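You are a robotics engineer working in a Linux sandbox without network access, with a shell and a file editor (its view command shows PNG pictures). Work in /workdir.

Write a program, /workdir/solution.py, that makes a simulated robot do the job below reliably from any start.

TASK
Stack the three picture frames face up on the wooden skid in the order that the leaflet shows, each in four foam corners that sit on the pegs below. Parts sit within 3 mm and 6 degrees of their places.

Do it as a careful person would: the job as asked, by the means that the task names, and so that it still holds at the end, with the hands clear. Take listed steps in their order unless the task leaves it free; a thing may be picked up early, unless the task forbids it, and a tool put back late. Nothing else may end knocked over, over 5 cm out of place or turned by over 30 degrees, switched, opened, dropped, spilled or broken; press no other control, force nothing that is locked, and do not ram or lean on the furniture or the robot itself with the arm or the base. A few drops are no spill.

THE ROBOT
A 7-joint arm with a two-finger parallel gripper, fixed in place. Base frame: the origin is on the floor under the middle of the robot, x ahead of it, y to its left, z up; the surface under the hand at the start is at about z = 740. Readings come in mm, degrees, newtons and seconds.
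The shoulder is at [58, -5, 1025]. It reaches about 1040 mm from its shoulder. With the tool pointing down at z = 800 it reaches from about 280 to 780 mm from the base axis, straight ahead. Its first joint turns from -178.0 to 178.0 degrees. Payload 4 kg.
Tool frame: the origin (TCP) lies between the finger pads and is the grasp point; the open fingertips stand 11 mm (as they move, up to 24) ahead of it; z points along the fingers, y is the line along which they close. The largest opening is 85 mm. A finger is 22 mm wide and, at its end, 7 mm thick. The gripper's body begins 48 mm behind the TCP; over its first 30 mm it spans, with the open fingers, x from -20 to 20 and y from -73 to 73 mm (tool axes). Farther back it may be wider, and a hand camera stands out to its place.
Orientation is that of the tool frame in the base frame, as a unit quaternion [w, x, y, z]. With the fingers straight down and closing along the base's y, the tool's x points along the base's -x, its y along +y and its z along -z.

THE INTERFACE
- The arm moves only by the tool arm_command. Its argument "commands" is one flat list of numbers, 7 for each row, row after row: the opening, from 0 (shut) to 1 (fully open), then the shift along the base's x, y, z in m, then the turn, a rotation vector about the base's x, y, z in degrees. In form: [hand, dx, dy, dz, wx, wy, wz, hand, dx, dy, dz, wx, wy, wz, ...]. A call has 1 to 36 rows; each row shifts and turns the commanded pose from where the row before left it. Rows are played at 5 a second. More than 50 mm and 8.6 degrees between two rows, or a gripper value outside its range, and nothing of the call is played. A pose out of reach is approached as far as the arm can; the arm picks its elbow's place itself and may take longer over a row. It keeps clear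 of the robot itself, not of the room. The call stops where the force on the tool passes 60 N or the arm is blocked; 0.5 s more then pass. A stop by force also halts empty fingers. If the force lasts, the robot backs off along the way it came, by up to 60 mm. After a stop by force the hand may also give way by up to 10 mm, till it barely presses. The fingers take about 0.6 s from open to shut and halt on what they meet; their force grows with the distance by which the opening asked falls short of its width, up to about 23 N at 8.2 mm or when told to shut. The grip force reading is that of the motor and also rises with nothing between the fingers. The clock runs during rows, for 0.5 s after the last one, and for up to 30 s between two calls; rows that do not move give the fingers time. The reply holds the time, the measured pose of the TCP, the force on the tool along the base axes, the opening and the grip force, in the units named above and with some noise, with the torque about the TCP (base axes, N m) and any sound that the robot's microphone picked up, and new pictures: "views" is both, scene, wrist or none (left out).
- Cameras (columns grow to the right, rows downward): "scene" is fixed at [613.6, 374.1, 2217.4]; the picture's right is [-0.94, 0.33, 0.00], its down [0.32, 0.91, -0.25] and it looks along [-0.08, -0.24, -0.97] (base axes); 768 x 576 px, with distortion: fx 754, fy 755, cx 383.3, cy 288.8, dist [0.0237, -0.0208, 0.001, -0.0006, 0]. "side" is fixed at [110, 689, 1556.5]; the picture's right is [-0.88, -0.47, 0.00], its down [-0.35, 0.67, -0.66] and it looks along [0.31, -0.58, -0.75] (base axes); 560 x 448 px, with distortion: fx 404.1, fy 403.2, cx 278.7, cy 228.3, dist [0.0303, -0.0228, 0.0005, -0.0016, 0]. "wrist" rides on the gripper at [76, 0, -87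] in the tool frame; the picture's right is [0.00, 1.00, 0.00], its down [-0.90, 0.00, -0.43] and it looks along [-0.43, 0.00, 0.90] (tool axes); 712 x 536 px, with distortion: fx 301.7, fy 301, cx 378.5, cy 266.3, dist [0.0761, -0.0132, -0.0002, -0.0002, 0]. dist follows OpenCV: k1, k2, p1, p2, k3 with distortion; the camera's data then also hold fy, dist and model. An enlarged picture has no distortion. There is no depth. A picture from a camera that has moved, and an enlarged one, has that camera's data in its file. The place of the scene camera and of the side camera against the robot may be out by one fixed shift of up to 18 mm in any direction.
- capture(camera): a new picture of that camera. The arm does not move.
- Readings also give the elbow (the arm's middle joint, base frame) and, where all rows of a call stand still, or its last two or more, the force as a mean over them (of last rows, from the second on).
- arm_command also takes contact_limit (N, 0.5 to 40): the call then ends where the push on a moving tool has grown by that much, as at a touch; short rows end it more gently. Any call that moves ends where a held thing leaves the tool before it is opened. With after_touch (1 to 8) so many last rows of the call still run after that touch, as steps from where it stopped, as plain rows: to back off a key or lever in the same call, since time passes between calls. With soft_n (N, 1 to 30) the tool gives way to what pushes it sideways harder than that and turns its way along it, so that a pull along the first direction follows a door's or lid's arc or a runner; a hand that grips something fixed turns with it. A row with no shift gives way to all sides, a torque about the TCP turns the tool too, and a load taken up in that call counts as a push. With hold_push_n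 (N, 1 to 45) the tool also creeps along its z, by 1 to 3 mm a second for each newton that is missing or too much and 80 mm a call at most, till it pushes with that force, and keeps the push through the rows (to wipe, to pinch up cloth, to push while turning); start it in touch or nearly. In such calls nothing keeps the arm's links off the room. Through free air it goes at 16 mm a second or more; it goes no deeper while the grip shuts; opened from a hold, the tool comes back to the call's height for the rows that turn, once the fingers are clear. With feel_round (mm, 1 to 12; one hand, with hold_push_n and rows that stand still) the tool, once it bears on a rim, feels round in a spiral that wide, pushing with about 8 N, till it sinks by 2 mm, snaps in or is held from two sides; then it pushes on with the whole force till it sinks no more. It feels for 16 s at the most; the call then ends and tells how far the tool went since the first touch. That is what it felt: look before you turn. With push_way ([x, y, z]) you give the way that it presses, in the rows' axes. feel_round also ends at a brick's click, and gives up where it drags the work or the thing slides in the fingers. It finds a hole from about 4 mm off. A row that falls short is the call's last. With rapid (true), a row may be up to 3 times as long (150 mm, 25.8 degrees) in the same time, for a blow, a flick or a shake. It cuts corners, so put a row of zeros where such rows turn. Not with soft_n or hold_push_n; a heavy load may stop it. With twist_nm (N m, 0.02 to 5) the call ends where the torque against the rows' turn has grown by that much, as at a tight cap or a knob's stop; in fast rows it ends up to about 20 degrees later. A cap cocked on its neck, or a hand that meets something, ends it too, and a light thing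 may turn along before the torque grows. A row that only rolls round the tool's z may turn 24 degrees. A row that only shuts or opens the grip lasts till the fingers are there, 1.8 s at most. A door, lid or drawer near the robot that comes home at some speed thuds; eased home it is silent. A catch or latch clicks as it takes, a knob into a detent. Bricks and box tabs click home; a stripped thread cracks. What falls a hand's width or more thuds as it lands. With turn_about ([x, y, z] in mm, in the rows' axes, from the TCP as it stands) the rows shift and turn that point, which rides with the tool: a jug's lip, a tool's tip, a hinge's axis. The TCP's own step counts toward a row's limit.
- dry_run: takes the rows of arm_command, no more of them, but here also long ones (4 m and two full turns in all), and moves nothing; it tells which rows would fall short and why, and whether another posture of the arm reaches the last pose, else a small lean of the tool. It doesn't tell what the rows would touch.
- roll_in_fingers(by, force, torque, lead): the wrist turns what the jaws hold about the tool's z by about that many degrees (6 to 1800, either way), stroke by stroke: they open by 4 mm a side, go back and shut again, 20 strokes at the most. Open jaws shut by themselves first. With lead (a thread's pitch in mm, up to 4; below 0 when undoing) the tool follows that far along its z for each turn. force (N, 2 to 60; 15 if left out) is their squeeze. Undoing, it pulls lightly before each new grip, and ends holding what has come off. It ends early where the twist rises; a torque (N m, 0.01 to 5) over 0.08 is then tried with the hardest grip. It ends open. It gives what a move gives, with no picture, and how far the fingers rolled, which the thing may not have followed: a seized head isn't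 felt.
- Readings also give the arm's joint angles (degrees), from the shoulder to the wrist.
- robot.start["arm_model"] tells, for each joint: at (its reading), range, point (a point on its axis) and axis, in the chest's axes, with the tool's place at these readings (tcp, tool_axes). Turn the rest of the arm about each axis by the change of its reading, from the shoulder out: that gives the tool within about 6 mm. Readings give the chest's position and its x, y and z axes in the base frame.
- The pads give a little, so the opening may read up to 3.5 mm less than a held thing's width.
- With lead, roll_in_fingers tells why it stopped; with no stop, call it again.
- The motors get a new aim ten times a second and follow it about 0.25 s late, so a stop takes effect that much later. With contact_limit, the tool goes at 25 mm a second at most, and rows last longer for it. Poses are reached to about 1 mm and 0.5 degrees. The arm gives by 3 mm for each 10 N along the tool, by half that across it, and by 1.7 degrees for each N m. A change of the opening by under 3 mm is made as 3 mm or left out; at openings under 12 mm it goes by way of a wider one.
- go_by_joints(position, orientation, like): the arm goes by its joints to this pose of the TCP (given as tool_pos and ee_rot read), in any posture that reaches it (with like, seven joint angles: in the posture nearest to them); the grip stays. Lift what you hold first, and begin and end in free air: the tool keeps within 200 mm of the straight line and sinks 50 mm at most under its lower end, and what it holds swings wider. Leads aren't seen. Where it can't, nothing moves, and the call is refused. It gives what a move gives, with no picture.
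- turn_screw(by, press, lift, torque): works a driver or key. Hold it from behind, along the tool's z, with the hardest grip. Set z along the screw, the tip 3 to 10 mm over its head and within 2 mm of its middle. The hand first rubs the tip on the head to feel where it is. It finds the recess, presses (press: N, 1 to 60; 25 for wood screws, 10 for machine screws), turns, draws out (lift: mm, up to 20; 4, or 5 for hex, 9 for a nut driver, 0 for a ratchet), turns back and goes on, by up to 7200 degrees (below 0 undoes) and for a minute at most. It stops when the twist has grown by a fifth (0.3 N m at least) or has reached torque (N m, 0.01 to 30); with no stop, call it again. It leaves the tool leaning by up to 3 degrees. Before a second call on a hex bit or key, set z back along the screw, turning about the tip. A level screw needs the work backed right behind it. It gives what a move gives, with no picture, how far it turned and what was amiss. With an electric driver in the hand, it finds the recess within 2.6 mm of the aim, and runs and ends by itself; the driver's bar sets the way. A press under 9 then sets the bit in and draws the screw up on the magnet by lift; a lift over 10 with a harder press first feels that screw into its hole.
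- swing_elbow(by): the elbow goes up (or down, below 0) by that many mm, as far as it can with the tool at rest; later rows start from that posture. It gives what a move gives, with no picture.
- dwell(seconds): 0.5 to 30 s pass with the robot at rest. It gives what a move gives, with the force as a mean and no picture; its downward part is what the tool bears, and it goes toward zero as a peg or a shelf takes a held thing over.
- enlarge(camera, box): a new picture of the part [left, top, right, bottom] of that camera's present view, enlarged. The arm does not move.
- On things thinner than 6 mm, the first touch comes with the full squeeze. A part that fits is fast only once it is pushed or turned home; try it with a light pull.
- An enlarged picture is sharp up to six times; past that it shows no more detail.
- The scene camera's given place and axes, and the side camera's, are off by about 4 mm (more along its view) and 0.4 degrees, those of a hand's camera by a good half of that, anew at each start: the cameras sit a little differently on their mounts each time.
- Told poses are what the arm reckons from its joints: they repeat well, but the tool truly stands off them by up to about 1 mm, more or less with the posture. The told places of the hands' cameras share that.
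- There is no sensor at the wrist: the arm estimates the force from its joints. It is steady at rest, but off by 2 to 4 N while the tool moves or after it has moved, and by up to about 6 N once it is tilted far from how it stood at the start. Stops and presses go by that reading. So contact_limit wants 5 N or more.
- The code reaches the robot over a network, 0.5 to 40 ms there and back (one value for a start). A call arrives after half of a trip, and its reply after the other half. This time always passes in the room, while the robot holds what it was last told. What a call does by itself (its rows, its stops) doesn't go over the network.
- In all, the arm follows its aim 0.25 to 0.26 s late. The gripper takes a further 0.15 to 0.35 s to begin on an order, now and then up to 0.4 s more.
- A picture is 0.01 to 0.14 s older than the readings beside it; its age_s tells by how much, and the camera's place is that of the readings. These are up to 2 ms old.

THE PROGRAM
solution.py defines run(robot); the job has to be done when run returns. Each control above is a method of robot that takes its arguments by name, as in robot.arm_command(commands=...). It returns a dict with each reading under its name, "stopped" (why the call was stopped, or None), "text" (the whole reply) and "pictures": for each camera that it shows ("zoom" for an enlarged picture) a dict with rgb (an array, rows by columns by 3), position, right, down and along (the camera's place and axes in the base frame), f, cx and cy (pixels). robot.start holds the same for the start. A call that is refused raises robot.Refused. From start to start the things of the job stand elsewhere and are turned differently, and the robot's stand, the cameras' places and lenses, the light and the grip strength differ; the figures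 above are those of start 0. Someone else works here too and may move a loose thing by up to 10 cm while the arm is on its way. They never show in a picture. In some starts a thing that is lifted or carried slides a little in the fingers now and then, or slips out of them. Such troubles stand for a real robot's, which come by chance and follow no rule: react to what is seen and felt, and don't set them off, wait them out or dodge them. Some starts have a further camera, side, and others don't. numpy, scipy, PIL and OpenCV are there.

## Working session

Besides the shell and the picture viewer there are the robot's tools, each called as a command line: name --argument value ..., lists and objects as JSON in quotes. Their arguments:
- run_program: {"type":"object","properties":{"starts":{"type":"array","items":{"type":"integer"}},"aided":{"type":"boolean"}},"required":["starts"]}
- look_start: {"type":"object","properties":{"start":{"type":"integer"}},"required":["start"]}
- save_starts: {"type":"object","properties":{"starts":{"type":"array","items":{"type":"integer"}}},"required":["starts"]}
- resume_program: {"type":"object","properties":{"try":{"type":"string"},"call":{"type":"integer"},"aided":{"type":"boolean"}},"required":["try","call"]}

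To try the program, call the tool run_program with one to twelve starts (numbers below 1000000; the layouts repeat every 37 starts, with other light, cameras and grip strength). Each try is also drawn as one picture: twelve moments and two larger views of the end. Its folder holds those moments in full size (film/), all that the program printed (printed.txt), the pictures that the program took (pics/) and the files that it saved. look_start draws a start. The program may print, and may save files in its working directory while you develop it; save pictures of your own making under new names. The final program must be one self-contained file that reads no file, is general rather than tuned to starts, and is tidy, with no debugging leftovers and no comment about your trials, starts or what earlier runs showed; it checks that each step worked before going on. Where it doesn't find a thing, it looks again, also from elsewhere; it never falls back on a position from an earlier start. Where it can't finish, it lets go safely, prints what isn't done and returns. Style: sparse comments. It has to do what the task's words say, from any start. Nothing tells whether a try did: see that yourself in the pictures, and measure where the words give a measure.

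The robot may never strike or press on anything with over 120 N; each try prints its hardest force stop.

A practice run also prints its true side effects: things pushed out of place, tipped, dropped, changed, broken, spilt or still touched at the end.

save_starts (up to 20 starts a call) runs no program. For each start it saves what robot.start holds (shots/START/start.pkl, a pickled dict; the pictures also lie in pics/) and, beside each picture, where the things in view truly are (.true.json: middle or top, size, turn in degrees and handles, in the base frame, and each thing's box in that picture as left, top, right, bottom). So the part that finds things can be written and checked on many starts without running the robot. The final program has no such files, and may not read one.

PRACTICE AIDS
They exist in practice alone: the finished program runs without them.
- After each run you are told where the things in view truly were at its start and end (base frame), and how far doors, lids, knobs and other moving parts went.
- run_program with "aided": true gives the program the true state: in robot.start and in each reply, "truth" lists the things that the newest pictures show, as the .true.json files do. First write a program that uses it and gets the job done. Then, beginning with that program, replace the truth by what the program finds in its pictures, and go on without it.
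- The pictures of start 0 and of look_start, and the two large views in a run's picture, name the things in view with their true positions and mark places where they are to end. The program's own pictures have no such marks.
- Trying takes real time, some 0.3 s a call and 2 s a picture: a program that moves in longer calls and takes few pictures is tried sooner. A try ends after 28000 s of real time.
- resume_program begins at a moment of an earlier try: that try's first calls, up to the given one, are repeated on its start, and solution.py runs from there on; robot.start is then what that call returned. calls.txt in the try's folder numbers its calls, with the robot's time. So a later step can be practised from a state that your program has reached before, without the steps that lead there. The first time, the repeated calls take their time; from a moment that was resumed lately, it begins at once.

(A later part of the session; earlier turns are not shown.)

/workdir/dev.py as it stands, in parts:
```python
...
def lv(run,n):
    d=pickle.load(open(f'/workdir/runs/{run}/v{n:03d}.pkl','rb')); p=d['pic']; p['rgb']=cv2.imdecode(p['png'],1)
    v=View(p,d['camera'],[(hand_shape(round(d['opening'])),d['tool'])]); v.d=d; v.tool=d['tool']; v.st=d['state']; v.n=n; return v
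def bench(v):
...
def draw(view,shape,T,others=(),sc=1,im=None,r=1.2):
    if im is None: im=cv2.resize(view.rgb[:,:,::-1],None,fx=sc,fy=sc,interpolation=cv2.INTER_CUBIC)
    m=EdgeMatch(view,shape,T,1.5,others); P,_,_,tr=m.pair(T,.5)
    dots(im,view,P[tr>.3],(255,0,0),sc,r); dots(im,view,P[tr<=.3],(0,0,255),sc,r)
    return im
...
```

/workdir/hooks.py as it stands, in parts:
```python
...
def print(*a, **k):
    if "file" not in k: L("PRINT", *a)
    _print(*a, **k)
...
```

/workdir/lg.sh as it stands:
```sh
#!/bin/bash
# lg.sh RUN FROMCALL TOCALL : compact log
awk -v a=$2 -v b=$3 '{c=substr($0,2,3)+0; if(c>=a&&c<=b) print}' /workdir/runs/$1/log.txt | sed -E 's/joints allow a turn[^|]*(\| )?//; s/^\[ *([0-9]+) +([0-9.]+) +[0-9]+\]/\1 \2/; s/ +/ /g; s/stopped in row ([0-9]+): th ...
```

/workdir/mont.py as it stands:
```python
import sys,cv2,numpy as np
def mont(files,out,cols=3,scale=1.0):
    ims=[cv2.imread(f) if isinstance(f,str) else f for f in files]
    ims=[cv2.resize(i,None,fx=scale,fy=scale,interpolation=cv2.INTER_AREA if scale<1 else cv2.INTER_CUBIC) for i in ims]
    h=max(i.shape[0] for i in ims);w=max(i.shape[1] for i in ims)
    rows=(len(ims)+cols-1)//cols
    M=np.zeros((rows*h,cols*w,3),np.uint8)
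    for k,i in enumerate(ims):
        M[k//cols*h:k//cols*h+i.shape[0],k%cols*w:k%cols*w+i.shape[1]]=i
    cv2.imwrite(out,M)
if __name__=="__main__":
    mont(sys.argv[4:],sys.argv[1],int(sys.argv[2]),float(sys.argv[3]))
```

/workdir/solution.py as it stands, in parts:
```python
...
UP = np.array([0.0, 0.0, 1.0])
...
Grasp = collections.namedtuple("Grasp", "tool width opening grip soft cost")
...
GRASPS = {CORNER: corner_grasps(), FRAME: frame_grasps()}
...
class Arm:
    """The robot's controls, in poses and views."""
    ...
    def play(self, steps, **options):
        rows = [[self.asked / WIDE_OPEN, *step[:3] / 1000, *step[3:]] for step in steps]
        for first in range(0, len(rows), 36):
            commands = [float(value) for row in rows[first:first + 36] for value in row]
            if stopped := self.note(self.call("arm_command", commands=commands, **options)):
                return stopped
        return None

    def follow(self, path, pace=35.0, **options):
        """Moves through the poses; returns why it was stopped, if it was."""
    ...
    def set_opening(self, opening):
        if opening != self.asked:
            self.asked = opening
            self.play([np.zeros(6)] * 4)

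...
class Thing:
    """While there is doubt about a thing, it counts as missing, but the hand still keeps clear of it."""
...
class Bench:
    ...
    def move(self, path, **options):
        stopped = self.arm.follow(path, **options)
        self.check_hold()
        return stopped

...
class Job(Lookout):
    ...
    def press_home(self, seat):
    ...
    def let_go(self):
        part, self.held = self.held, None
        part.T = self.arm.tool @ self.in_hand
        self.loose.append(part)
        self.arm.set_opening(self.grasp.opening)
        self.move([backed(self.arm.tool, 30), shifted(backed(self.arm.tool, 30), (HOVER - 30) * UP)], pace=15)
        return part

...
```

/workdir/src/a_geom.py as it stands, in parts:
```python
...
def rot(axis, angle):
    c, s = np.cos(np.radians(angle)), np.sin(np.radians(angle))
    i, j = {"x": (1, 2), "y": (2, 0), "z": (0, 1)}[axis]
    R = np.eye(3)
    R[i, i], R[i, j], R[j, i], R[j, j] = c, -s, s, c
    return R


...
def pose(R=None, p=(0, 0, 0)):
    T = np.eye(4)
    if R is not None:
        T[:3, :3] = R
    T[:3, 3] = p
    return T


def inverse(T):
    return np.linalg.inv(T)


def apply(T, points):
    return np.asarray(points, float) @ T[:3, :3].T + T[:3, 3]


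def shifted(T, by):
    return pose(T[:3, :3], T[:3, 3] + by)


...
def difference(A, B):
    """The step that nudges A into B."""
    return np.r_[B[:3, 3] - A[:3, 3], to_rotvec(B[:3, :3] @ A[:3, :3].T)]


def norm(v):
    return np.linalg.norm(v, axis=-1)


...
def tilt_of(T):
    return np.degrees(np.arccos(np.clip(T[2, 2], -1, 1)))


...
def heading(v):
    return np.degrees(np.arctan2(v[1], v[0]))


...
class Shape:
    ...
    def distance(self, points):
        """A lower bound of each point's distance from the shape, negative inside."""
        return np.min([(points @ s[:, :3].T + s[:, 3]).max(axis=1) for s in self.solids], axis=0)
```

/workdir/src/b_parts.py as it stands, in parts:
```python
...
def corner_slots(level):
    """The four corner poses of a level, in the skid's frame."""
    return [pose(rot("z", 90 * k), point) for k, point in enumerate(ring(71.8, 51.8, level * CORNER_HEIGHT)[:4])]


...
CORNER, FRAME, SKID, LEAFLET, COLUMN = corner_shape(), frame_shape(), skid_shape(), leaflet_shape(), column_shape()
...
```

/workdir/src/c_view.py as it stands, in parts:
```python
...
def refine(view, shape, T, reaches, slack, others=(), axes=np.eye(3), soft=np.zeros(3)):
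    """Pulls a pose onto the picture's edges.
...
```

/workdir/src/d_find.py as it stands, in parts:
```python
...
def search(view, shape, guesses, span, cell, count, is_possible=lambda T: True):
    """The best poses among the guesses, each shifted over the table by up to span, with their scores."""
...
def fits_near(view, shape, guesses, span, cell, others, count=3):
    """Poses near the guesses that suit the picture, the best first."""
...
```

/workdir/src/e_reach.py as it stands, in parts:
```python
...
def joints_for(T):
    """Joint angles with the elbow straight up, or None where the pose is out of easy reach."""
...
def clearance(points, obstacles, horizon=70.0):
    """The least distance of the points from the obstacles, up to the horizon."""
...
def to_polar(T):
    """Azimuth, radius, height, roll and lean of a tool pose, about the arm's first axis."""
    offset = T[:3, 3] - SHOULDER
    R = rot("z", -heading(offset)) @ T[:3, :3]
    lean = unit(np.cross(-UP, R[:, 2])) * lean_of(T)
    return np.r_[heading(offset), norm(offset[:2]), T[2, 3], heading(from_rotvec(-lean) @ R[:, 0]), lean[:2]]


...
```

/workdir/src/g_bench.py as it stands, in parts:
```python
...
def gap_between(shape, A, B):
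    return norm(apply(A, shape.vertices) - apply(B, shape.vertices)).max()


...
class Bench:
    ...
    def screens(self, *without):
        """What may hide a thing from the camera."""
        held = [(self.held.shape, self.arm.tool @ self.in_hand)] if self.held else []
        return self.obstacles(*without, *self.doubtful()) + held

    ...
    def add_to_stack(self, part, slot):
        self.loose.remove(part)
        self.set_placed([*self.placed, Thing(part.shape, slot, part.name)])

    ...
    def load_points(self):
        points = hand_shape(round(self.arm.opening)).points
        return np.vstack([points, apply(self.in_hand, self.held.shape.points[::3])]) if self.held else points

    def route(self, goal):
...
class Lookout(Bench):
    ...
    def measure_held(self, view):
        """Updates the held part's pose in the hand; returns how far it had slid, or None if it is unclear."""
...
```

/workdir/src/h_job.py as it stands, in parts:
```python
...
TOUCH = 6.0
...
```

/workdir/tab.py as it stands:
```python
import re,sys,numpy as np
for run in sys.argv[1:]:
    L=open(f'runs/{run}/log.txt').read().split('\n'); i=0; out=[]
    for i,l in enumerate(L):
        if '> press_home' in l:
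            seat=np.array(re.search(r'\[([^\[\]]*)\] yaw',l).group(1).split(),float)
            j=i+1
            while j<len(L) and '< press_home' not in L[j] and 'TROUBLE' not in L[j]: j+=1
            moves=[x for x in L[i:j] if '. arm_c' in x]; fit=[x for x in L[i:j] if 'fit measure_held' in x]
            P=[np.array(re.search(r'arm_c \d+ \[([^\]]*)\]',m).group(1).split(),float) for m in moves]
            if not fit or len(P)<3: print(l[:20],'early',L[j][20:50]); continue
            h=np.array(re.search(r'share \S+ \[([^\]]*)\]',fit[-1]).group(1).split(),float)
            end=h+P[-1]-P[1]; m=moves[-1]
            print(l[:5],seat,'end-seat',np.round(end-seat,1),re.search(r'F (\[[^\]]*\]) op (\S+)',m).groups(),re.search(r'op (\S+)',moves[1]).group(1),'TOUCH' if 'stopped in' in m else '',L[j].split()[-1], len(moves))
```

View /workdir/v/a.png

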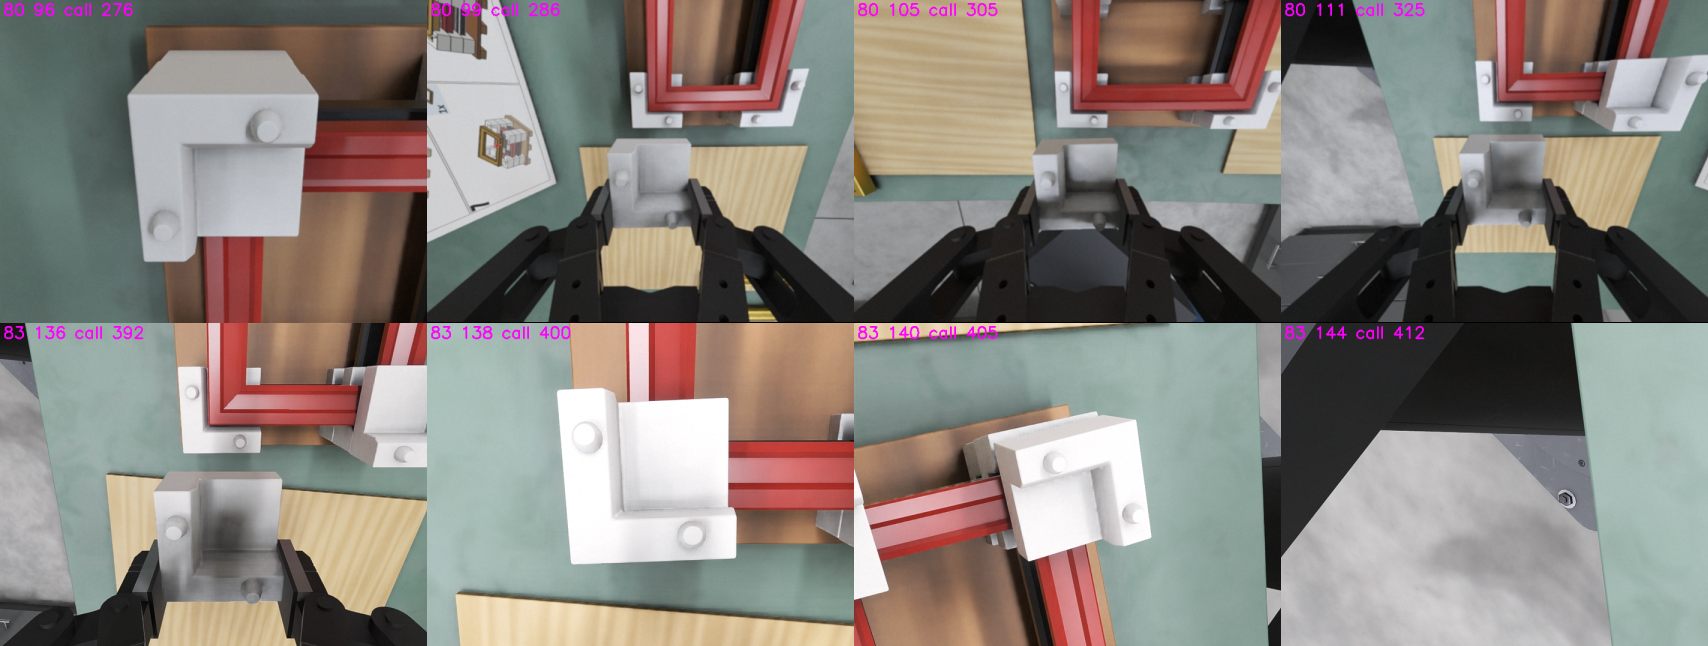

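```bash
cd /workdir && python3 tab.py 016_start7{4,5,6,7,8,9} 016_start8{0,1,2,3,4,5} > /tmp/tab.txt; python3 - <<'EOF'
import re,numpy as np
rows=[]
for l in open('/tmp/tab.txt'):
    m=re.search(r'\] ?\[([^\]]*)\] end-seat \[([^\]]*)\] \(\'\[([^\]]*)\]\', \'(\S+)\'\) (\S+) (TOUCH)?',l) or re.search(r'\[([^\]\[]*)\] end-seat \[([^\]]*)\] \(\'\[([^\]]*)\]\', \'(\S+)\'\) (\S+) (TOUCH)?',l)
    if m and float(m[4])>40: rows.append([*np.array(m[2].split(),float),float(m[3].split(',')[2]),bool(m[6]),float(m[1].split()[2])])
r=np.array(rows); np.set_printoptions(suppress=True,precision=1,linewidth=200)
print(len(r),'dz hist',np.histogram(r[:,2],np.arange(-3,3.1,.5))[0],'Fz hist(-4..8)',np.histogram(r[:,3],np.arange(-4,9))[0],'touch',r[:,4].sum())
print(r[r[:,2]>0.2])
print('lateral rms',np.sqrt((r[:,:2]**2).mean(0)),'max',np.linalg.norm(r[:,:2],axis=1).max())
EOF
python3 - <<'EOF'
from dev import *
import re
L=open('runs/016_start83/log.txt').read().split('\n')
ns=[int(re.search(r' v (\d+)',L[i-k]).group(1)) for i,l in enumerate(L) if '< press_home' in l and 390<int(l[1:4])<530 for k in [next(k for k in range(1,6) if 'measure_held' in L[i-k])]]
print(ns)
ims=[]
for n in [ns[0],ns[2],ns[4]]:
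    v=lv('016_start83',n); b=bench(v); b.measure_held(v); ims.append(draw(v,CORNER,v.tool@b.in_hand))
for n in [ns[0],ns[2],ns[4]]:
    v=lv('016_start83',n+1); b=bench(v); ims.append(draw(v,CORNER,b.stack.T@corner_slots(2)[3]))
mont(ims,'v/a.png',3,.75)
EOF
```

```text
150 dz hist [ 0  1  9 29 42 32 19 10  2  2  3  0] Fz hist(-4..8) [ 0  0  0  3 12 21 43 25 33 11  1  1] touch 33.0
[[  0.1   0.1   0.6   0.5   1.  766.8]
 [ -0.7  -1.    0.4   1.2   1.  766.9]
 [ -0.7  -0.2   0.6   0.4   1.  766.4]
 [  0.4  -0.1   0.6   1.7   1.  767.1]
 [ -0.1  -0.1   0.8   2.6   1.  766.9]
 [ -0.4   0.1   1.1   2.    1.  766.7]
 [  0.   -1.    0.8   1.4   1.  767.2]
 [  0.1   0.6   0.6   2.1   1.  766.6]
 [  0.3   0.    0.5   4.4   0.  767.1]
 [  0.5  -0.1   0.5   4.6   0.  766.7]
 [ -0.1   0.1   0.5   4.2   0.  766.8]
 [  0.    0.7   1.    4.7   0.  767. ]
 [ -0.7  -0.2   0.5   5.2   0.  767.1]
 [ -0.5   0.6   2.    0.3   1.  829.3]
 [ -0.5   0.5   5.5   0.9   1.  768.1]
 [  1.3   0.4   1.8   5.6   0.  829. ]
 [  1.4   0.6   1.5   3.2   1.  828.9]
 [  0.7  -0.5   2.1   1.8   1.  828.5]
 [  0.    0.5   2.    2.1   1.  828.9]]
lateral rms [0.5 0.5] max 1.5231546211727816
[137, 148, 159, 169, 183]
```

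View /workdir/v/a.png

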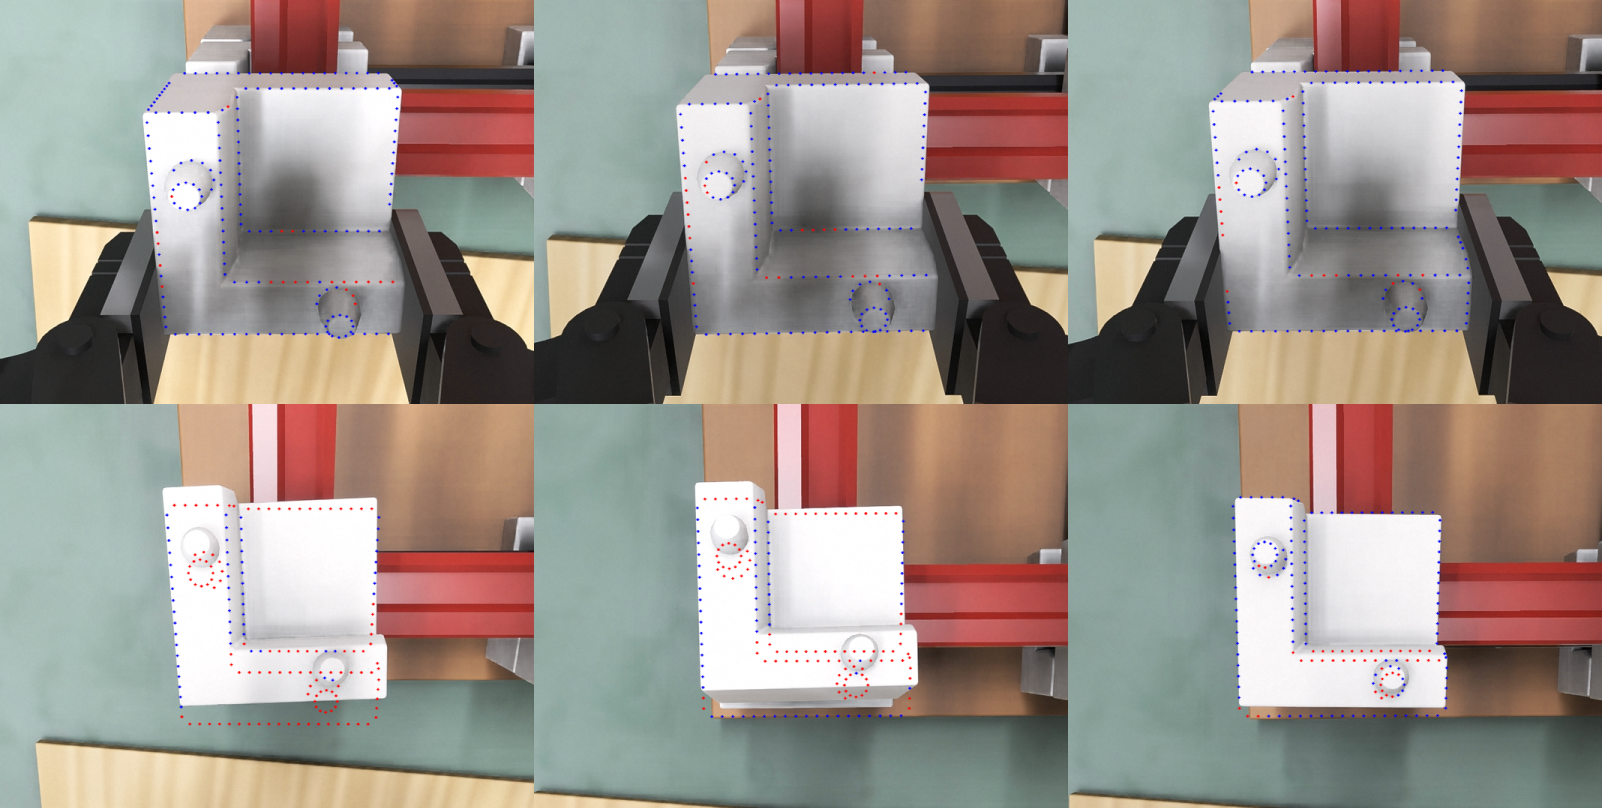

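```bash
cd /workdir && python3 - <<'EOF'
from dev import *
import re
np.set_printoptions(suppress=True,precision=1)
ims=[]
v=lv('016_start80',96); b=bench(v); seat=pose(rot('z',135),[476.6,324,829.6]); part=b.loose[-1]
for reaches in ((2,1),(5,2.5,1)):
    f=refine(v,CORNER,seat,reaches,(3,)*6,b.screens(part)); print(reaches,round(f.support,2),difference(seat,f.T),gap_between(CORNER,f.T,seat))
ims.append(draw(v,CORNER,seat))
f=fits_near(v,CORNER,[seat],6,1.5,b.screens(part))[0]; print('free',round(f.support,2),difference(seat,f.T)); ims.append(draw(v,CORNER,f.T))
v=lv('016_start80',111); b=bench(v)
f=fits_near(v,CORNER,[seat],6,1.5,[])[0]; print('111',round(f.support,2),difference(seat,f.T)); ims.append(draw(v,CORNER,seat))
mont(ims,'v/a.png',3,.75)
# post-release fits everywhere
rows=[]
for s in range(74,86):
    run=f'016_start{s}'; L=open(f'runs/{run}/log.txt').read().split('\n')
    for i,l in enumerate(L):
        if '< let_go <corner' in l and '< press_home True' in L[i-4]:
            j=i
            while '> press_home' not in L[j]: j-=1
            p=np.array(re.search(r'press_home \[([^\]]*)\]',L[j]).group(1).split(),float); yaw=float(re.search(r'yaw (\S+)',L[j]).group(1))
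            n=int(re.search(r' v (\d+)',[x for x in L[j:i] if 'fit measure_held' in x][-1]).group(1))+1
            v=lv(run,n); b=bench(v); seat=pose(rot('z',yaw),p); part=b.loose[-1]
            f=max((refine(v,CORNER,seat,r,(3,)*6,b.screens(part)) for r in ((2,1),(5,2.5,1))),key=lambda f:f.support)
            X=rot('z',-heading(v.tool[:,0])); d=difference(seat,f.T)
            rows.append([s,n,p[2],f.support*10,*(X@d[:3]),tilt_of(f.T),gap_between(CORNER,f.T,seat)])
r=np.array(rows); print('mean',r.mean(0),'sd',r.std(0)); print(r[(r[:,-1]>2.6)|(r[:,-2]>2)|(r[:,3]<5.8)])
EOF
```

```text
(2, 1) 0.63 [ 0.2 -0.8 -0.7  0.1  0.3 -0.5] 1.4824640774159583
(5, 2.5, 1) 0.63 [ 0.2 -0.8 -0.7  0.1  0.3 -0.5] 1.4847479118560398
free 0.64 [ 0.2 -0.8 -0.7  0.1  0.3 -0.5]
111 0.73 [-0.6 -0.9 -0.6  0.4  0.1 -0.7]
mean [ 79.6  84.4 799.5   7.4   0.4   0.1  -0.3   0.3   1.1] sd [ 3.4 33.3 25.6  0.7  0.4  0.4  0.8  0.5  0.8]
[[ 83.  138.  829.    4.9   0.6  -0.    4.1   6.    7.6]
 [ 83.  149.  828.9   4.8   1.3  -0.6   2.7   2.1   3.9]
 [ 83.  160.  828.5   4.9   1.    0.6   3.8   1.7   4.9]
 [ 83.  170.  828.9   4.9   1.3  -0.1   3.8   2.4   5.2]]
```

View /workdir/v/a.png

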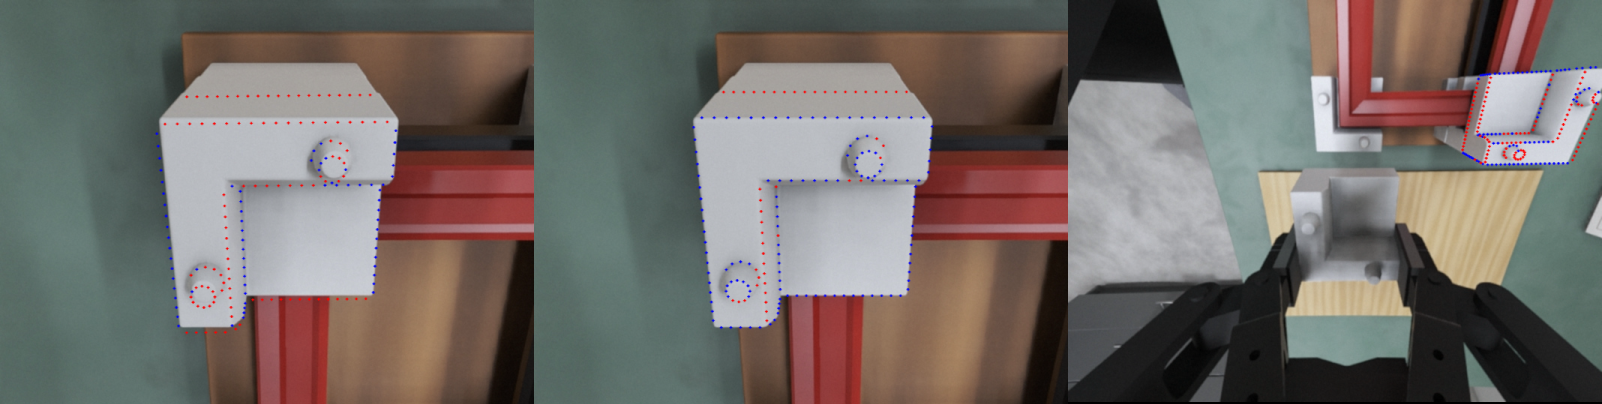

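```bash
cd /workdir && python3 - <<'EOF'
from dev import *
np.set_printoptions(suppress=True,precision=1)
ims=[]
for n in (117,120):
    v=lv('016_start80',n); b=bench(v)
    for p in b.placed[-4:]:
        seat=b.stack.T@p.T; o=[(FRAME,v.tool@b.in_hand)]
        f=refine(v,CORNER,seat,(5,2.5,1),(3,)*6,o); print(n,p.T[:2,3],round(f.support,2),round(f.share,2),difference(seat,f.T))
    im=draw(v,b.stack.shape,b.stack.T,o,sc=2,r=1.5); ims.append(im[:800,300:1250])
mont(ims,'v/a.png',2,.85)
EOF
./lg.sh 016_start80 330 336 | cut -c1-150;  ./lg.sh 016_start80 410 423 | grep -E "check_stack|loosen" | cut -c1-150
```

```text
117 [-71.8 -51.8] 0.12 0.46 [-1.3 -1.5 -0.9 -0.6 -1.5  1.3]
117 [ 71.8 -51.8] 0.68 0.25 [-2.2 -0.7 -1.  -0.7 -1.4  0.6]
117 [71.8 51.8] 0.7 0.25 [-0.5 -0.6 -0.9 -0.1 -0.7  0.8]
117 [-71.8  51.8] 0.49 0.06 [ 0.5  0.2 -0.6  0.1  0.5  0.9]
120 [-71.8 -51.8] 0.21 0.47 [ 0.3 -2.5  0.6  1.1  0.5  0.4]
120 [ 71.8 -51.8] 0.58 0.36 [-1.  -0.   1.7  0.7 -0.1  0.2]
120 [71.8 51.8] 0.55 0.55 [ 0.  -0.5  2.2 -1.1  0.8  0.6]
120 [-71.8  51.8] 0.51 0.45 [-0.4 -0.   1.6  0.7  0.2 -0.7]
330 600.9 . a 6 [410.8 239.1 857.2] F [-0.2, 1.0, 2.9] op 47.7 10.5 [ 11 34 -33 106 24 47 77] 
330 600.9 < press_home True
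330 600.9 > let_go
331 602.8 . a 4 [410.8 239. 856.1] F [-0.6, 1.1, 1.4] op 64.0 0.0 [ 11 34 -33 106 24 47 77] 
332 604.5 . a 6 [410.2 239.2 910.5] F [-1.1, 0.9, -1.4] op 64.0 0.1 [ 9 29 -36 102 20 55 80] 
332 604.5 < let_go <corner [400.8 250.6 828.7] yaw 44.1 tilt 0.2>
333 605.7 . a 3 [443.5 208.6 910.7] F [-0.5, 1.8, -0.1] op 64.0 0.0 [ 4 31 -36 99 21 58 86] 
334 605.7 > add_to_stack <corner [400.8 250.6 828.7] yaw 44.1 tilt 0.2> [-71.8 51.8 62. ] yaw -90.0 tilt 0.0
334 605.7 > choose gold [[ 0. 0. 76.] yaw 0.0 tilt 0.0, [ 0. 0. 76.] yaw 180.0 tilt 0.0]
334 605.7 < choose [<gold [ -5.4 571.7 743.8] yaw 47.1 tilt 2.7>, <plan w22.0 o42.0 c0.0 lean 3 roll -52 slot [ 0. 0. 76.]>, [[ 0. 0. 76.] yaw 0.0 til
335 609.6 . a 4 [443.3 208.7 910.7] F [-0.6, 1.9, -0.1] op 42.0 0.2 [ 4 31 -36 99 21 58 86] 
336 616.3 . a 30 [-43.7 605.9 839.7] F [-1.8, -0.1, -0.4] op 42.0 0.2 [ 97 54 -9 61 10 68 -59] 
336 616.3 > scan
411 757.5 fit check_stack v 140 sup 0.30 share 0.10 [471.4 322.9 768. ] yaw 137.7 tilt 1.0 d [-2.7 -0.9 -0. 0.4 -0.9 3.1]
411 757.5 fit check_stack v 140 sup 0.48 share 0.10 [373.5 425.5 767.5] yaw -135.8 tilt 1.2 d [ 0.2 -0.4 -0. 1.3 -0.1 -0.4]
411 757.5 fit check_stack v 140 sup 0.45 share 0.09 [300.6 353.3 767.6] yaw -45.1 tilt 1.3 d [ 1.1 0.1 -0. -0.4 1.2 0.2]
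411 757.5 fit check_stack v 140 sup 0.43 share 0.09 [400.2 250.6 768.2] yaw 44.1 tilt 0.5 d [-0.2 -0.4 0. -0.1 -0.3 -0.6]
411 757.5 fit check_stack v 140 sup 0.54 share 0.17 [386.4 338.5 782.2] yaw 134.3 tilt 0.6 d [-0.3 -0. 0.3 0.8 -0.1 -0.3]
411 757.5 fit check_stack v 140 sup 0.16 share 0.17 [473.7 324.3 799. ] yaw 134.4 tilt 0.3 d [-0.4 0.4 -0. -0. -0.1 -0.2]
411 757.5 fit check_stack v 140 sup 0.41 share 0.16 [373. 425.5 798.4] yaw -135.2 tilt 0.4 d [-0.1 -0.6 -0.1 0.6 0.1 0.2]
411 757.5 fit check_stack v 140 sup 0.44 share 0.16 [300. 353. 798.6] yaw -44.4 tilt 1.0 d [ 0.6 -0.3 -0.1 -0.7 0.5 0.9]
411 757.5 fit check_stack v 140 sup 0.41 share 0.12 [400.2 250.8 799.2] yaw 43.3 tilt 0.5 d [-0.1 -0.4 0. -0.3 0.1 -1.4]
411 757.5 fit check_stack v 140 sup 0.55 share 0.56 [386.9 339.3 812.2] yaw 134.6 tilt 1.2 d [ 0.2 0.7 -0.6 -0.6 -0.8 0. ]
411 757.5 fit check_stack v 140 sup 0.14 share 0.68 [475. 323.7 830.1] yaw 134.7 tilt 0.5 d [ 1. -0.3 0.1 -0.2 0.5 0.1]
411 757.5 fit check_stack v 140 sup 0.68 share 0.65 [373.2 426.2 829.7] yaw -135.6 tilt 0.3 d [ 0.1 0. 0.2 0.1 -0.2 -0.3]
411 757.5 fit check_stack v 140 sup 0.68 share 0.65 [300.1 353.7 829.8] yaw -44.8 tilt 0.3 d [ 0.7 0.3 0.1 -0. -0.1 0.6]
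411 757.5 fit check_stack v 140 sup 0.63 share 0.65 [400.7 250.8 830.3] yaw 43.8 tilt 0.3 d [ 0.4 -0.4 0.1 0.2 0.4 -0.8]
414 762.2 fit check_stack v 142 sup 0.05 share 0.73 [473.9 321.5 829.5] yaw 132.9 tilt 0.7 d [ 0.2 -2.5 0.2 0. 0.7 -1.7]
420 772.2 fit check_stack v 144 sup 0.15 share 0.52 [476. 323.7 829.9] yaw 134.9 tilt 0.4 d [ 1.1 -1.2 -0.1 0.5 -0.1 0.1]
422 776.8 > loosen [<corner? [-71.8 -51.8 62. ] yaw 0.0 tilt 0.0>]
422 776.8 < check_stack False
```

View /workdir/v/a.png

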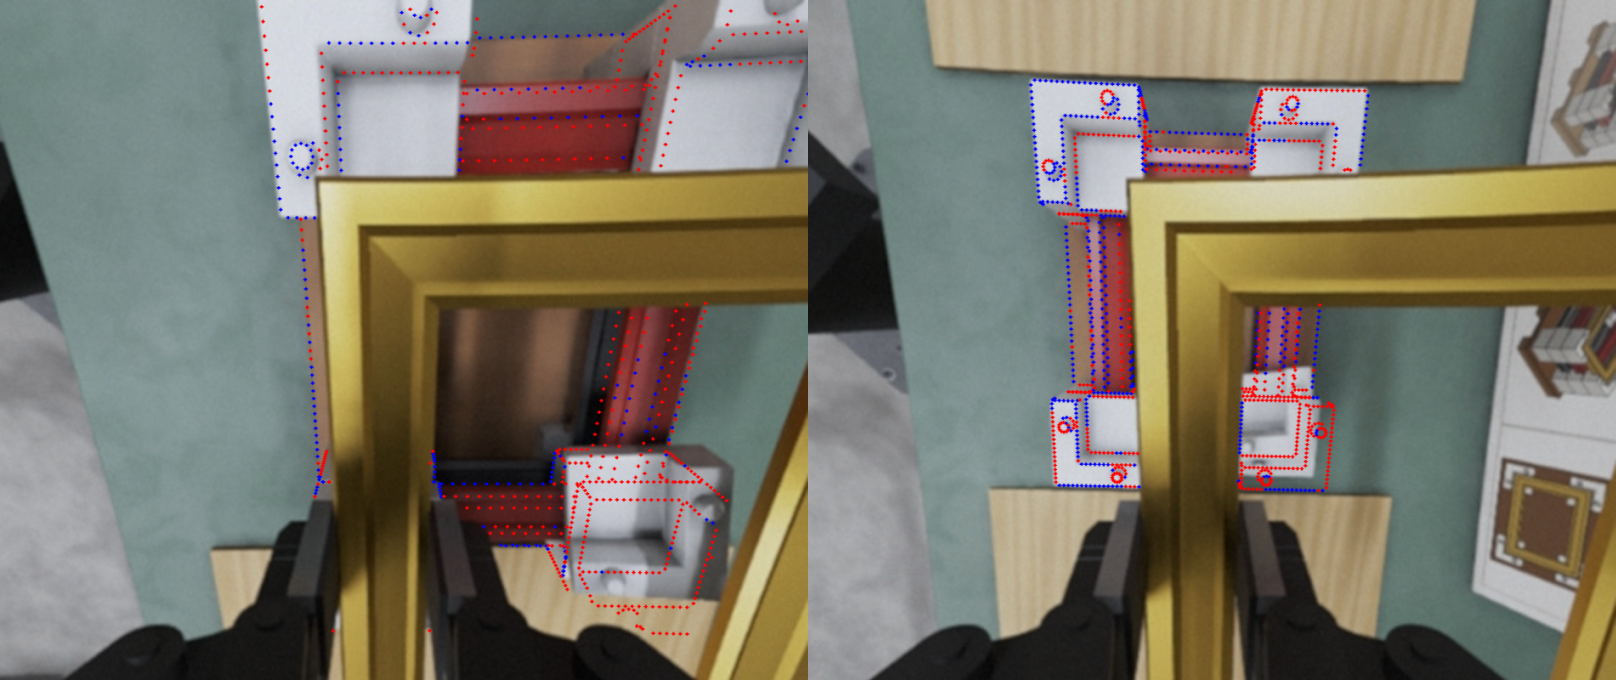

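```bash
cd /workdir && sed -n '333,338p;344,346p' runs/016_start80/calls.txt | cut -c1-160; python3 - <<'EOF'
from dev import *
np.set_printoptions(suppress=True,precision=0)
v=lv('016_start80',114); b=bench(v); part=b.loose[-1]; b.add_to_stack(part,corner_slots(2)[3])
b.arm.opening=42
goal=lv('016_start80',115).tool
path=b.route(goal); C=(CORNER,b.stack.T@corner_slots(2)[0]); pts=b.load_points()
for T in path[:12]:
    P=apply(T,pts); d=CORNER.distance(apply(inverse(C[1]),P)); print(T[:3,3],to_polar(T)[[0,3]],'stack',round(clearance(P,[b.stack.posed]),1),'corner',round(d.min(),1),pts[d.argmin()],joints_for(T))
print(len(path))
v=lv('016_start80',117); b=bench(v); goal=v.tool; b.arm.tool=shifted(lv('016_start80',116).tool,[1.9,.6,-10]); pts=b.load_points()
path=b.route(goal)
for T in path[-12:]:
    P=apply(T,pts); d=CORNER.distance(apply(inverse(C[1]),P)); print(T[:3,3],to_polar(T)[[0,3]],'stack',round(clearance(P,[b.stack.posed]),1),'corner',round(d.min(),1))
print(len(path))
EOF
```

```text
333 605.7 s arm_command
334 605.7 s enlarge
335 609.6 s arm_command
336 616.3 s arm_command
337 616.4 s capture
338 617.2 s enlarge
344 635.6 s arm_command
345 635.7 s capture
346 641.1 s arm_command
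[439. 229. 910.] [ 31. 100.] stack 25.4 corner 36.2 [11. 30. 16.] [31. 27.  0. 99.  1. 55. 99.]
[434. 250. 910.] [34. 94.] stack 20.0 corner 27.0 [11. 28. 22.] [34. 27.  0. 97.  1. 56. 93.]
[427. 271. 909.] [36. 88.] stack 19.7 corner 26.3 [11. 28. 22.] [37. 28.  0. 96.  1. 56. 87.]
[419. 292. 909.] [39. 82.] stack 26.2 corner 26.2 [-11.  28.  22.] [40. 29.  0. 95.  1. 57. 82.]
[410. 312. 909.] [42. 76.] stack 37.9 corner 37.9 [-11.  28.  22.] [42. 30.  0. 93.  1. 57. 76.]
[400. 333. 908.] [44. 71.] stack 35.8 corner 35.8 [11. 30. 16.] [45. 31.  0. 92.  1. 58. 70.]
[389. 353. 908.] [47. 65.] stack 35.9 corner 37.3 [-11.  28.  22.] [48. 31.  0. 91.  1. 59. 64.]
[377. 373. 907.] [50. 59.] stack 24.8 corner 53.9 [-12.  37.  -3.] [50. 32.  0. 89.  1. 59. 58.]
[364. 392. 907.] [52. 53.] stack 22.0 corner 71.3 [-14.  43. -16.] [53. 33.  0. 88.  1. 60. 52.]
[349. 411. 907.] [55. 47.] stack 16.2 corner 86.1 [-18.  58. -40.] [56. 34.  0. 86.  1. 61. 46.]
[333. 430. 906.] [58. 41.] stack 15.8 corner 99.0 [-20.  66. -52.] [58. 35.  0. 85.  1. 61. 40.]
[317. 447. 906.] [60. 36.] stack 16.0 corner 114.3 [-65.  25. -68.] [61. 36.  0. 83.  1. 62. 34.]
29
[228. 490. 922.] [71. 20.] stack 28.5 corner 137.7
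[247. 474. 922.] [69. 26.] stack 28.0 corner 114.9
[264. 457. 923.] [66. 33.] stack 27.8 corner 93.0
[281. 440. 923.] [63. 39.] stack 27.5 corner 72.0
[296. 422. 923.] [61. 46.] stack 27.4 corner 52.0
[310. 403. 923.] [58. 52.] stack 27.3 corner 35.3
[323. 384. 923.] [56. 59.] stack 27.4 corner 34.7
[335. 365. 924.] [53. 65.] stack 27.7 corner 28.2
[346. 345. 924.] [50. 72.] stack 28.0 corner 28.2
[355. 326. 924.] [48. 78.] stack 28.3 corner 28.3
[363. 306. 924.] [45. 85.] stack 28.5 corner 28.5
[370. 286. 925.] [43. 91.] stack 28.8 corner 28.8
25
```

```bash
cd /workdir && python3 - <<'EOF'
from dev import *
v=lv('016_start80',114); b=bench(v); part=b.loose[-1]; b.add_to_stack(part,corner_slots(2)[3]); b.arm.opening=42
path=b.route(lv('016_start80',115).tool)
src=''.join(open(f).read() for f in sorted(glob.glob('src/*.py')))
open('swing.py','w').write(src+f'''
PATH=np.array({np.array(path).round(5).tolist()})
EXTRA=0
def run(robot):
    arm=Arm(robot); arm.asked=42.0
    print([(t["centre"],t["tilt"]) for t in robot.start.get("truth",[]) if t["centre"][2]>840])
    if EXTRA: arm.follow([shifted(arm.tool,UP*EXTRA)])
    print(arm.follow([shifted(T,UP*EXTRA) for T in PATH]), arm.tool[:3,3], arm.joints)
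    r=robot.capture(camera="scene")
    print([(t["centre"],t["tilt"]) for t in r.get("truth",[]) if t["centre"][2]>840])
''')
EOF
cp swing.py solution.py
```

```text
(no output)
```

resume_program --try "016_start80" --call 335 --aided true

```text
start 80: the program ran to its end; ended at 616 s after 3 calls; force stops 0; side effects: none; picture: runs/017_start80/film.png
truly, at the start (base frame, mm): wooden skid middle [387.0, 338.0, 757.0], turned -45.0 degrees; foam stacking corner middle [516.0, -31.0, 764.0], turned -99.0 degrees; foam stacking corner middle [620.0, 279.0, 765.0], turned -50.0 degrees; foam stacking corner middle [504.0, 428.0, 759.0], turned 137.0 degrees; foam stacking corner middle [582.0, 367.0, 762.0], turned -148.0 degrees; black picture frame middle [143.0, 475.0, 754.0], turned 120.0 degrees; foam stacking corner middle [276.0, 223.0, 759.0], turned 71.0 degrees; foam stacking corner middle [543.0, 126.0, 765.0], turned -43.0 degrees; foam stacking corner middle [585.0, 187.0, 765.0], turned 120.0 degrees; foam stacking corner middle [744.0, -10.0, 759.0], turned -146.0 degrees; red picture frame middle [223.0, 666.0, 754.0], turned -70.0 degrees; foam stacking corner middle [800.0, 104.0, 759.0], turned -76.0 degrees; foam stacking corner middle [577.0, 55.0, 765.0], turned 106.0 degrees; foam stacking corner middle [684.0, 61.0, 762.0], turned -76.0 degrees; foam stacking corner middle [690.0, 242.0, 765.0], turned -79.0 degrees; gold picture frame middle [-5.0, 571.0, 752.0], turned -133.0 degrees
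truly, at the end (base frame, mm): wooden skid middle [388.0, 338.0, 757.0], turned -45.0 degrees; foam stacking corner middle [457.0, 330.0, 849.0], turned 139.0 degrees; foam stacking corner middle [401.0, 250.0, 786.0], turned 45.0 degrees; foam stacking corner middle [476.0, 323.0, 786.0], turned 135.0 degrees; foam stacking corner middle [300.0, 352.0, 786.0], turned -45.0 degrees; black picture frame middle [387.0, 338.0, 789.0], turned 135.0 degrees; foam stacking corner middle [373.0, 425.0, 786.0], turned -135.0 degrees; foam stacking corner middle [373.0, 425.0, 817.0], turned -135.0 degrees; foam stacking corner middle [476.0, 323.0, 817.0], turned 135.0 degrees; foam stacking corner middle [401.0, 250.0, 848.0], turned 44.0 degrees; red picture frame middle [387.0, 339.0, 820.0], turned -45.0 degrees; foam stacking corner middle [300.0, 352.0, 848.0], turned -45.0 degrees; foam stacking corner middle [401.0, 250.0, 817.0], turned 44.0 degrees; foam stacking corner middle [372.0, 425.0, 848.0], turned -135.0 degrees; foam stacking corner middle [300.0, 352.0, 817.0], turned -45.0 degrees; gold picture frame middle [-5.0, 571.0, 752.0], turned -133.0 degrees
[([457.0, 330.0, 849.0], 17), ([401.0, 250.0, 848.0], 0), ([300.0, 352.0, 848.0], 0), ([372.0, 425.0, 848.0], 0)]
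None [-43.4 606.7 840. ] [ 96.6  53.8  -9.2  60.3  10.2  68.5 -58.6]
[([457.0, 330.0, 849.0], 17), ([401.0, 250.0, 848.0], 0), ([300.0, 352.0, 848.0], 0), ([372.0, 425.0, 848.0], 0)]
```

```bash
cd /workdir && python3 - <<'EOF'
from dev import *
v=lv('016_start80',112); b=bench(v); b.measure_held(v)
src=''.join(open(f).read() for f in sorted(glob.glob('src/*.py')))
g=[g for g in GRASPS[CORNER] if g.opening==64][0]
open('solution.py','w').write(src+f'''
def run(robot):
    arm=Arm(robot); arm.asked=45.0; arm.mount=np.array({v.d['mount'].tolist()})
    call=arm.call
    def logged(control,**k):
        r=call(control,**k)
        if control=="arm_command":
            t=robot.capture(camera="scene")["truth"]
            print(r["clock"],r["tool_pos"],r["opening"],r["contact_force"],[(x["centre"],x["tilt"]) for x in t if x["centre"][2]>840 and x["centre"][0]>440])
        return r
    arm.call=logged
    job=Job(arm); hover=arm.tool
    job.held=Thing(CORNER,None,"corner"); job.in_hand=np.array({b.in_hand.tolist()})
    job.grasp=Grasp(inverse(job.in_hand),48.0,64.0,45.0,np.array({b.grasp.soft.tolist()}),0)
    arm.play([np.zeros(6)])
    job.press_home(pose(rot("z",44.3),[400.6,250.4,829.8])); job.let_go(); job.move([hover]); arm.set_opening(42.0)
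''')
EOF
```

```text
(no output)
```

resume_program --try "016_start80" --call 326 --aided true

```text
start 80: the program ran to its end; ended at 610 s after 22 calls; force stops 0; side effects: none; picture: runs/018_start80/film.png
truly, at the start (base frame, mm): wooden skid middle [387.0, 338.0, 757.0], turned -45.0 degrees; foam stacking corner middle [516.0, -31.0, 764.0], turned -99.0 degrees; foam stacking corner middle [620.0, 279.0, 765.0], turned -50.0 degrees; foam stacking corner middle [504.0, 428.0, 759.0], turned 137.0 degrees; foam stacking corner middle [582.0, 367.0, 762.0], turned -148.0 degrees; black picture frame middle [143.0, 475.0, 754.0], turned 120.0 degrees; foam stacking corner middle [276.0, 223.0, 759.0], turned 71.0 degrees; foam stacking corner middle [543.0, 126.0, 765.0], turned -43.0 degrees; foam stacking corner middle [585.0, 187.0, 765.0], turned 120.0 degrees; foam stacking corner middle [744.0, -10.0, 759.0], turned -146.0 degrees; red picture frame middle [223.0, 666.0, 754.0], turned -70.0 degrees; foam stacking corner middle [800.0, 104.0, 759.0], turned -76.0 degrees; foam stacking corner middle [577.0, 55.0, 765.0], turned 106.0 degrees; foam stacking corner middle [684.0, 61.0, 762.0], turned -76.0 degrees; foam stacking corner middle [690.0, 242.0, 765.0], turned -79.0 degrees; gold picture frame middle [-5.0, 571.0, 752.0], turned -133.0 degrees
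truly, at the end (base frame, mm): wooden skid middle [388.0, 338.0, 757.0], turned -45.0 degrees; foam stacking corner middle [476.0, 323.0, 848.0], turned 135.0 degrees; foam stacking corner middle [401.0, 250.0, 786.0], turned 45.0 degrees; foam stacking corner middle [475.0, 323.0, 786.0], turned 135.0 degrees; foam stacking corner middle [300.0, 352.0, 786.0], turned -45.0 degrees; black picture frame middle [387.0, 338.0, 789.0], turned 135.0 degrees; foam stacking corner middle [373.0, 425.0, 786.0], turned -135.0 degrees; foam stacking corner middle [373.0, 425.0, 817.0], turned -135.0 degrees; foam stacking corner middle [476.0, 323.0, 817.0], turned 135.0 degrees; foam stacking corner middle [400.0, 250.0, 848.0], turned 44.0 degrees; red picture frame middle [387.0, 339.0, 820.0], turned -45.0 degrees; foam stacking corner middle [300.0, 353.0, 848.0], turned -45.0 degrees; foam stacking corner middle [400.0, 250.0, 817.0], turned 45.0 degrees; foam stacking corner middle [372.0, 425.0, 848.0], turned -135.0 degrees; foam stacking corner middle [300.0, 352.0, 817.0], turned -45.0 degrees; gold picture frame middle [-5.0, 571.0, 752.0], turned -133.0 degrees
595.8 [442.7, 208.9, 909.7] 47.7 [0.2, -0.3, 0.0] [([476.0, 323.0, 848.0], 0)]
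597.2 [410.4, 239.3, 912.5] 47.7 [-1.9, -1.6, -0.1] [([476.0, 323.0, 848.0], 0)]
599.8 [410.1, 238.9, 869.8] 47.7 [-1.6, 0.0, 1.0] [([476.0, 323.0, 848.0], 0)]
600.9 [410.1, 240.3, 870.6] 47.7 [-0.8, 0.2, 0.2] [([476.0, 323.0, 848.0], 0)]
601.9 [409.3, 239.1, 870.6] 47.7 [-1.2, 0.0, 0.0] [([476.0, 323.0, 848.0], 0)]
603.7 [410.0, 238.9, 857.1] 47.7 [-0.1, -0.1, 1.6] [([476.0, 323.0, 848.0], 0)]
605.7 [409.6, 238.8, 855.9] 64.0 [0.2, 0.4, 0.6] [([476.0, 323.0, 848.0], 0)]
607.3 [409.0, 238.7, 910.6] 64.0 [-0.8, -0.8, 0.7] [([476.0, 323.0, 848.0], 0)]
608.5 [443.1, 208.4, 908.7] 64.0 [-1.2, -0.3, 0.2] [([476.0, 323.0, 848.0], 0)]
610.3 [442.9, 208.5, 908.8] 42.0 [-1.1, -0.2, 0.2] [([476.0, 323.0, 848.0], 0)]
```

```bash
cd /workdir && cat > solution.py <<'EOF'
def run(robot):
    t = robot.capture(camera="scene")["truth"]
    print([(x["centre"], x["tilt"]) for x in t if x["centre"][2] > 840])
    robot.capture(camera="wrist")
EOF
```

```text
(no output)
```

resume_program --try "016_start80" --call 331 --aided true

```text
start 80: the program ran to its end; ended at 603 s after 2 calls; force stops 0; side effects: none; picture: runs/019_start80/film.png
truly, at the start (base frame, mm): wooden skid middle [387.0, 338.0, 757.0], turned -45.0 degrees; foam stacking corner middle [516.0, -31.0, 764.0], turned -99.0 degrees; foam stacking corner middle [620.0, 279.0, 765.0], turned -50.0 degrees; foam stacking corner middle [504.0, 428.0, 759.0], turned 137.0 degrees; foam stacking corner middle [582.0, 367.0, 762.0], turned -148.0 degrees; black picture frame middle [143.0, 475.0, 754.0], turned 120.0 degrees; foam stacking corner middle [276.0, 223.0, 759.0], turned 71.0 degrees; foam stacking corner middle [543.0, 126.0, 765.0], turned -43.0 degrees; foam stacking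 corner middle [585.0, 187.0, 765.0], turned 120.0 degrees; foam stacking corner middle [744.0, -10.0, 759.0], turned -146.0 degrees; red picture frame middle [223.0, 666.0, 754.0], turned -70.0 degrees; foam stacking corner middle [800.0, 104.0, 759.0], turned -76.0 degrees; foam stacking corner middle [577.0, 55.0, 765.0], turned 106.0 degrees; foam stacking corner middle [684.0, 61.0, 762.0], turned -76.0 degrees; foam stacking corner middle [690.0, 242.0, 765.0], turned -79.0 degrees; gold picture frame middle [-5.0, 571.0, 752.0], turned -133.0 degrees
truly, at the end (base frame, mm): wooden skid middle [388.0, 338.0, 757.0], turned -45.0 degrees; foam stacking corner middle [457.0, 330.0, 849.0], turned 139.0 degrees; foam stacking corner middle [401.0, 250.0, 786.0], turned 45.0 degrees; foam stacking corner middle [476.0, 323.0, 786.0], turned 135.0 degrees; foam stacking corner middle [300.0, 352.0, 786.0], turned -45.0 degrees; black picture frame middle [387.0, 338.0, 789.0], turned 135.0 degrees; foam stacking corner middle [373.0, 425.0, 786.0], turned -135.0 degrees; foam stacking corner middle [373.0, 425.0, 817.0], turned -135.0 degrees; foam stacking corner middle [476.0, 323.0, 817.0], turned 135.0 degrees; foam stacking corner middle [401.0, 250.0, 848.0], turned 44.0 degrees; red picture frame middle [387.0, 339.0, 820.0], turned -45.0 degrees; foam stacking corner middle [300.0, 352.0, 848.0], turned -45.0 degrees; foam stacking corner middle [401.0, 250.0, 817.0], turned 44.0 degrees; foam stacking corner middle [372.0, 425.0, 848.0], turned -135.0 degrees; foam stacking corner middle [300.0, 352.0, 817.0], turned -45.0 degrees; gold picture frame middle [-5.0, 571.0, 752.0], turned -133.0 degrees
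[([457.0, 330.0, 849.0], 17), ([401.0, 250.0, 848.0], 0), ([300.0, 352.0, 848.0], 0), ([372.0, 425.0, 848.0], 0)]
```

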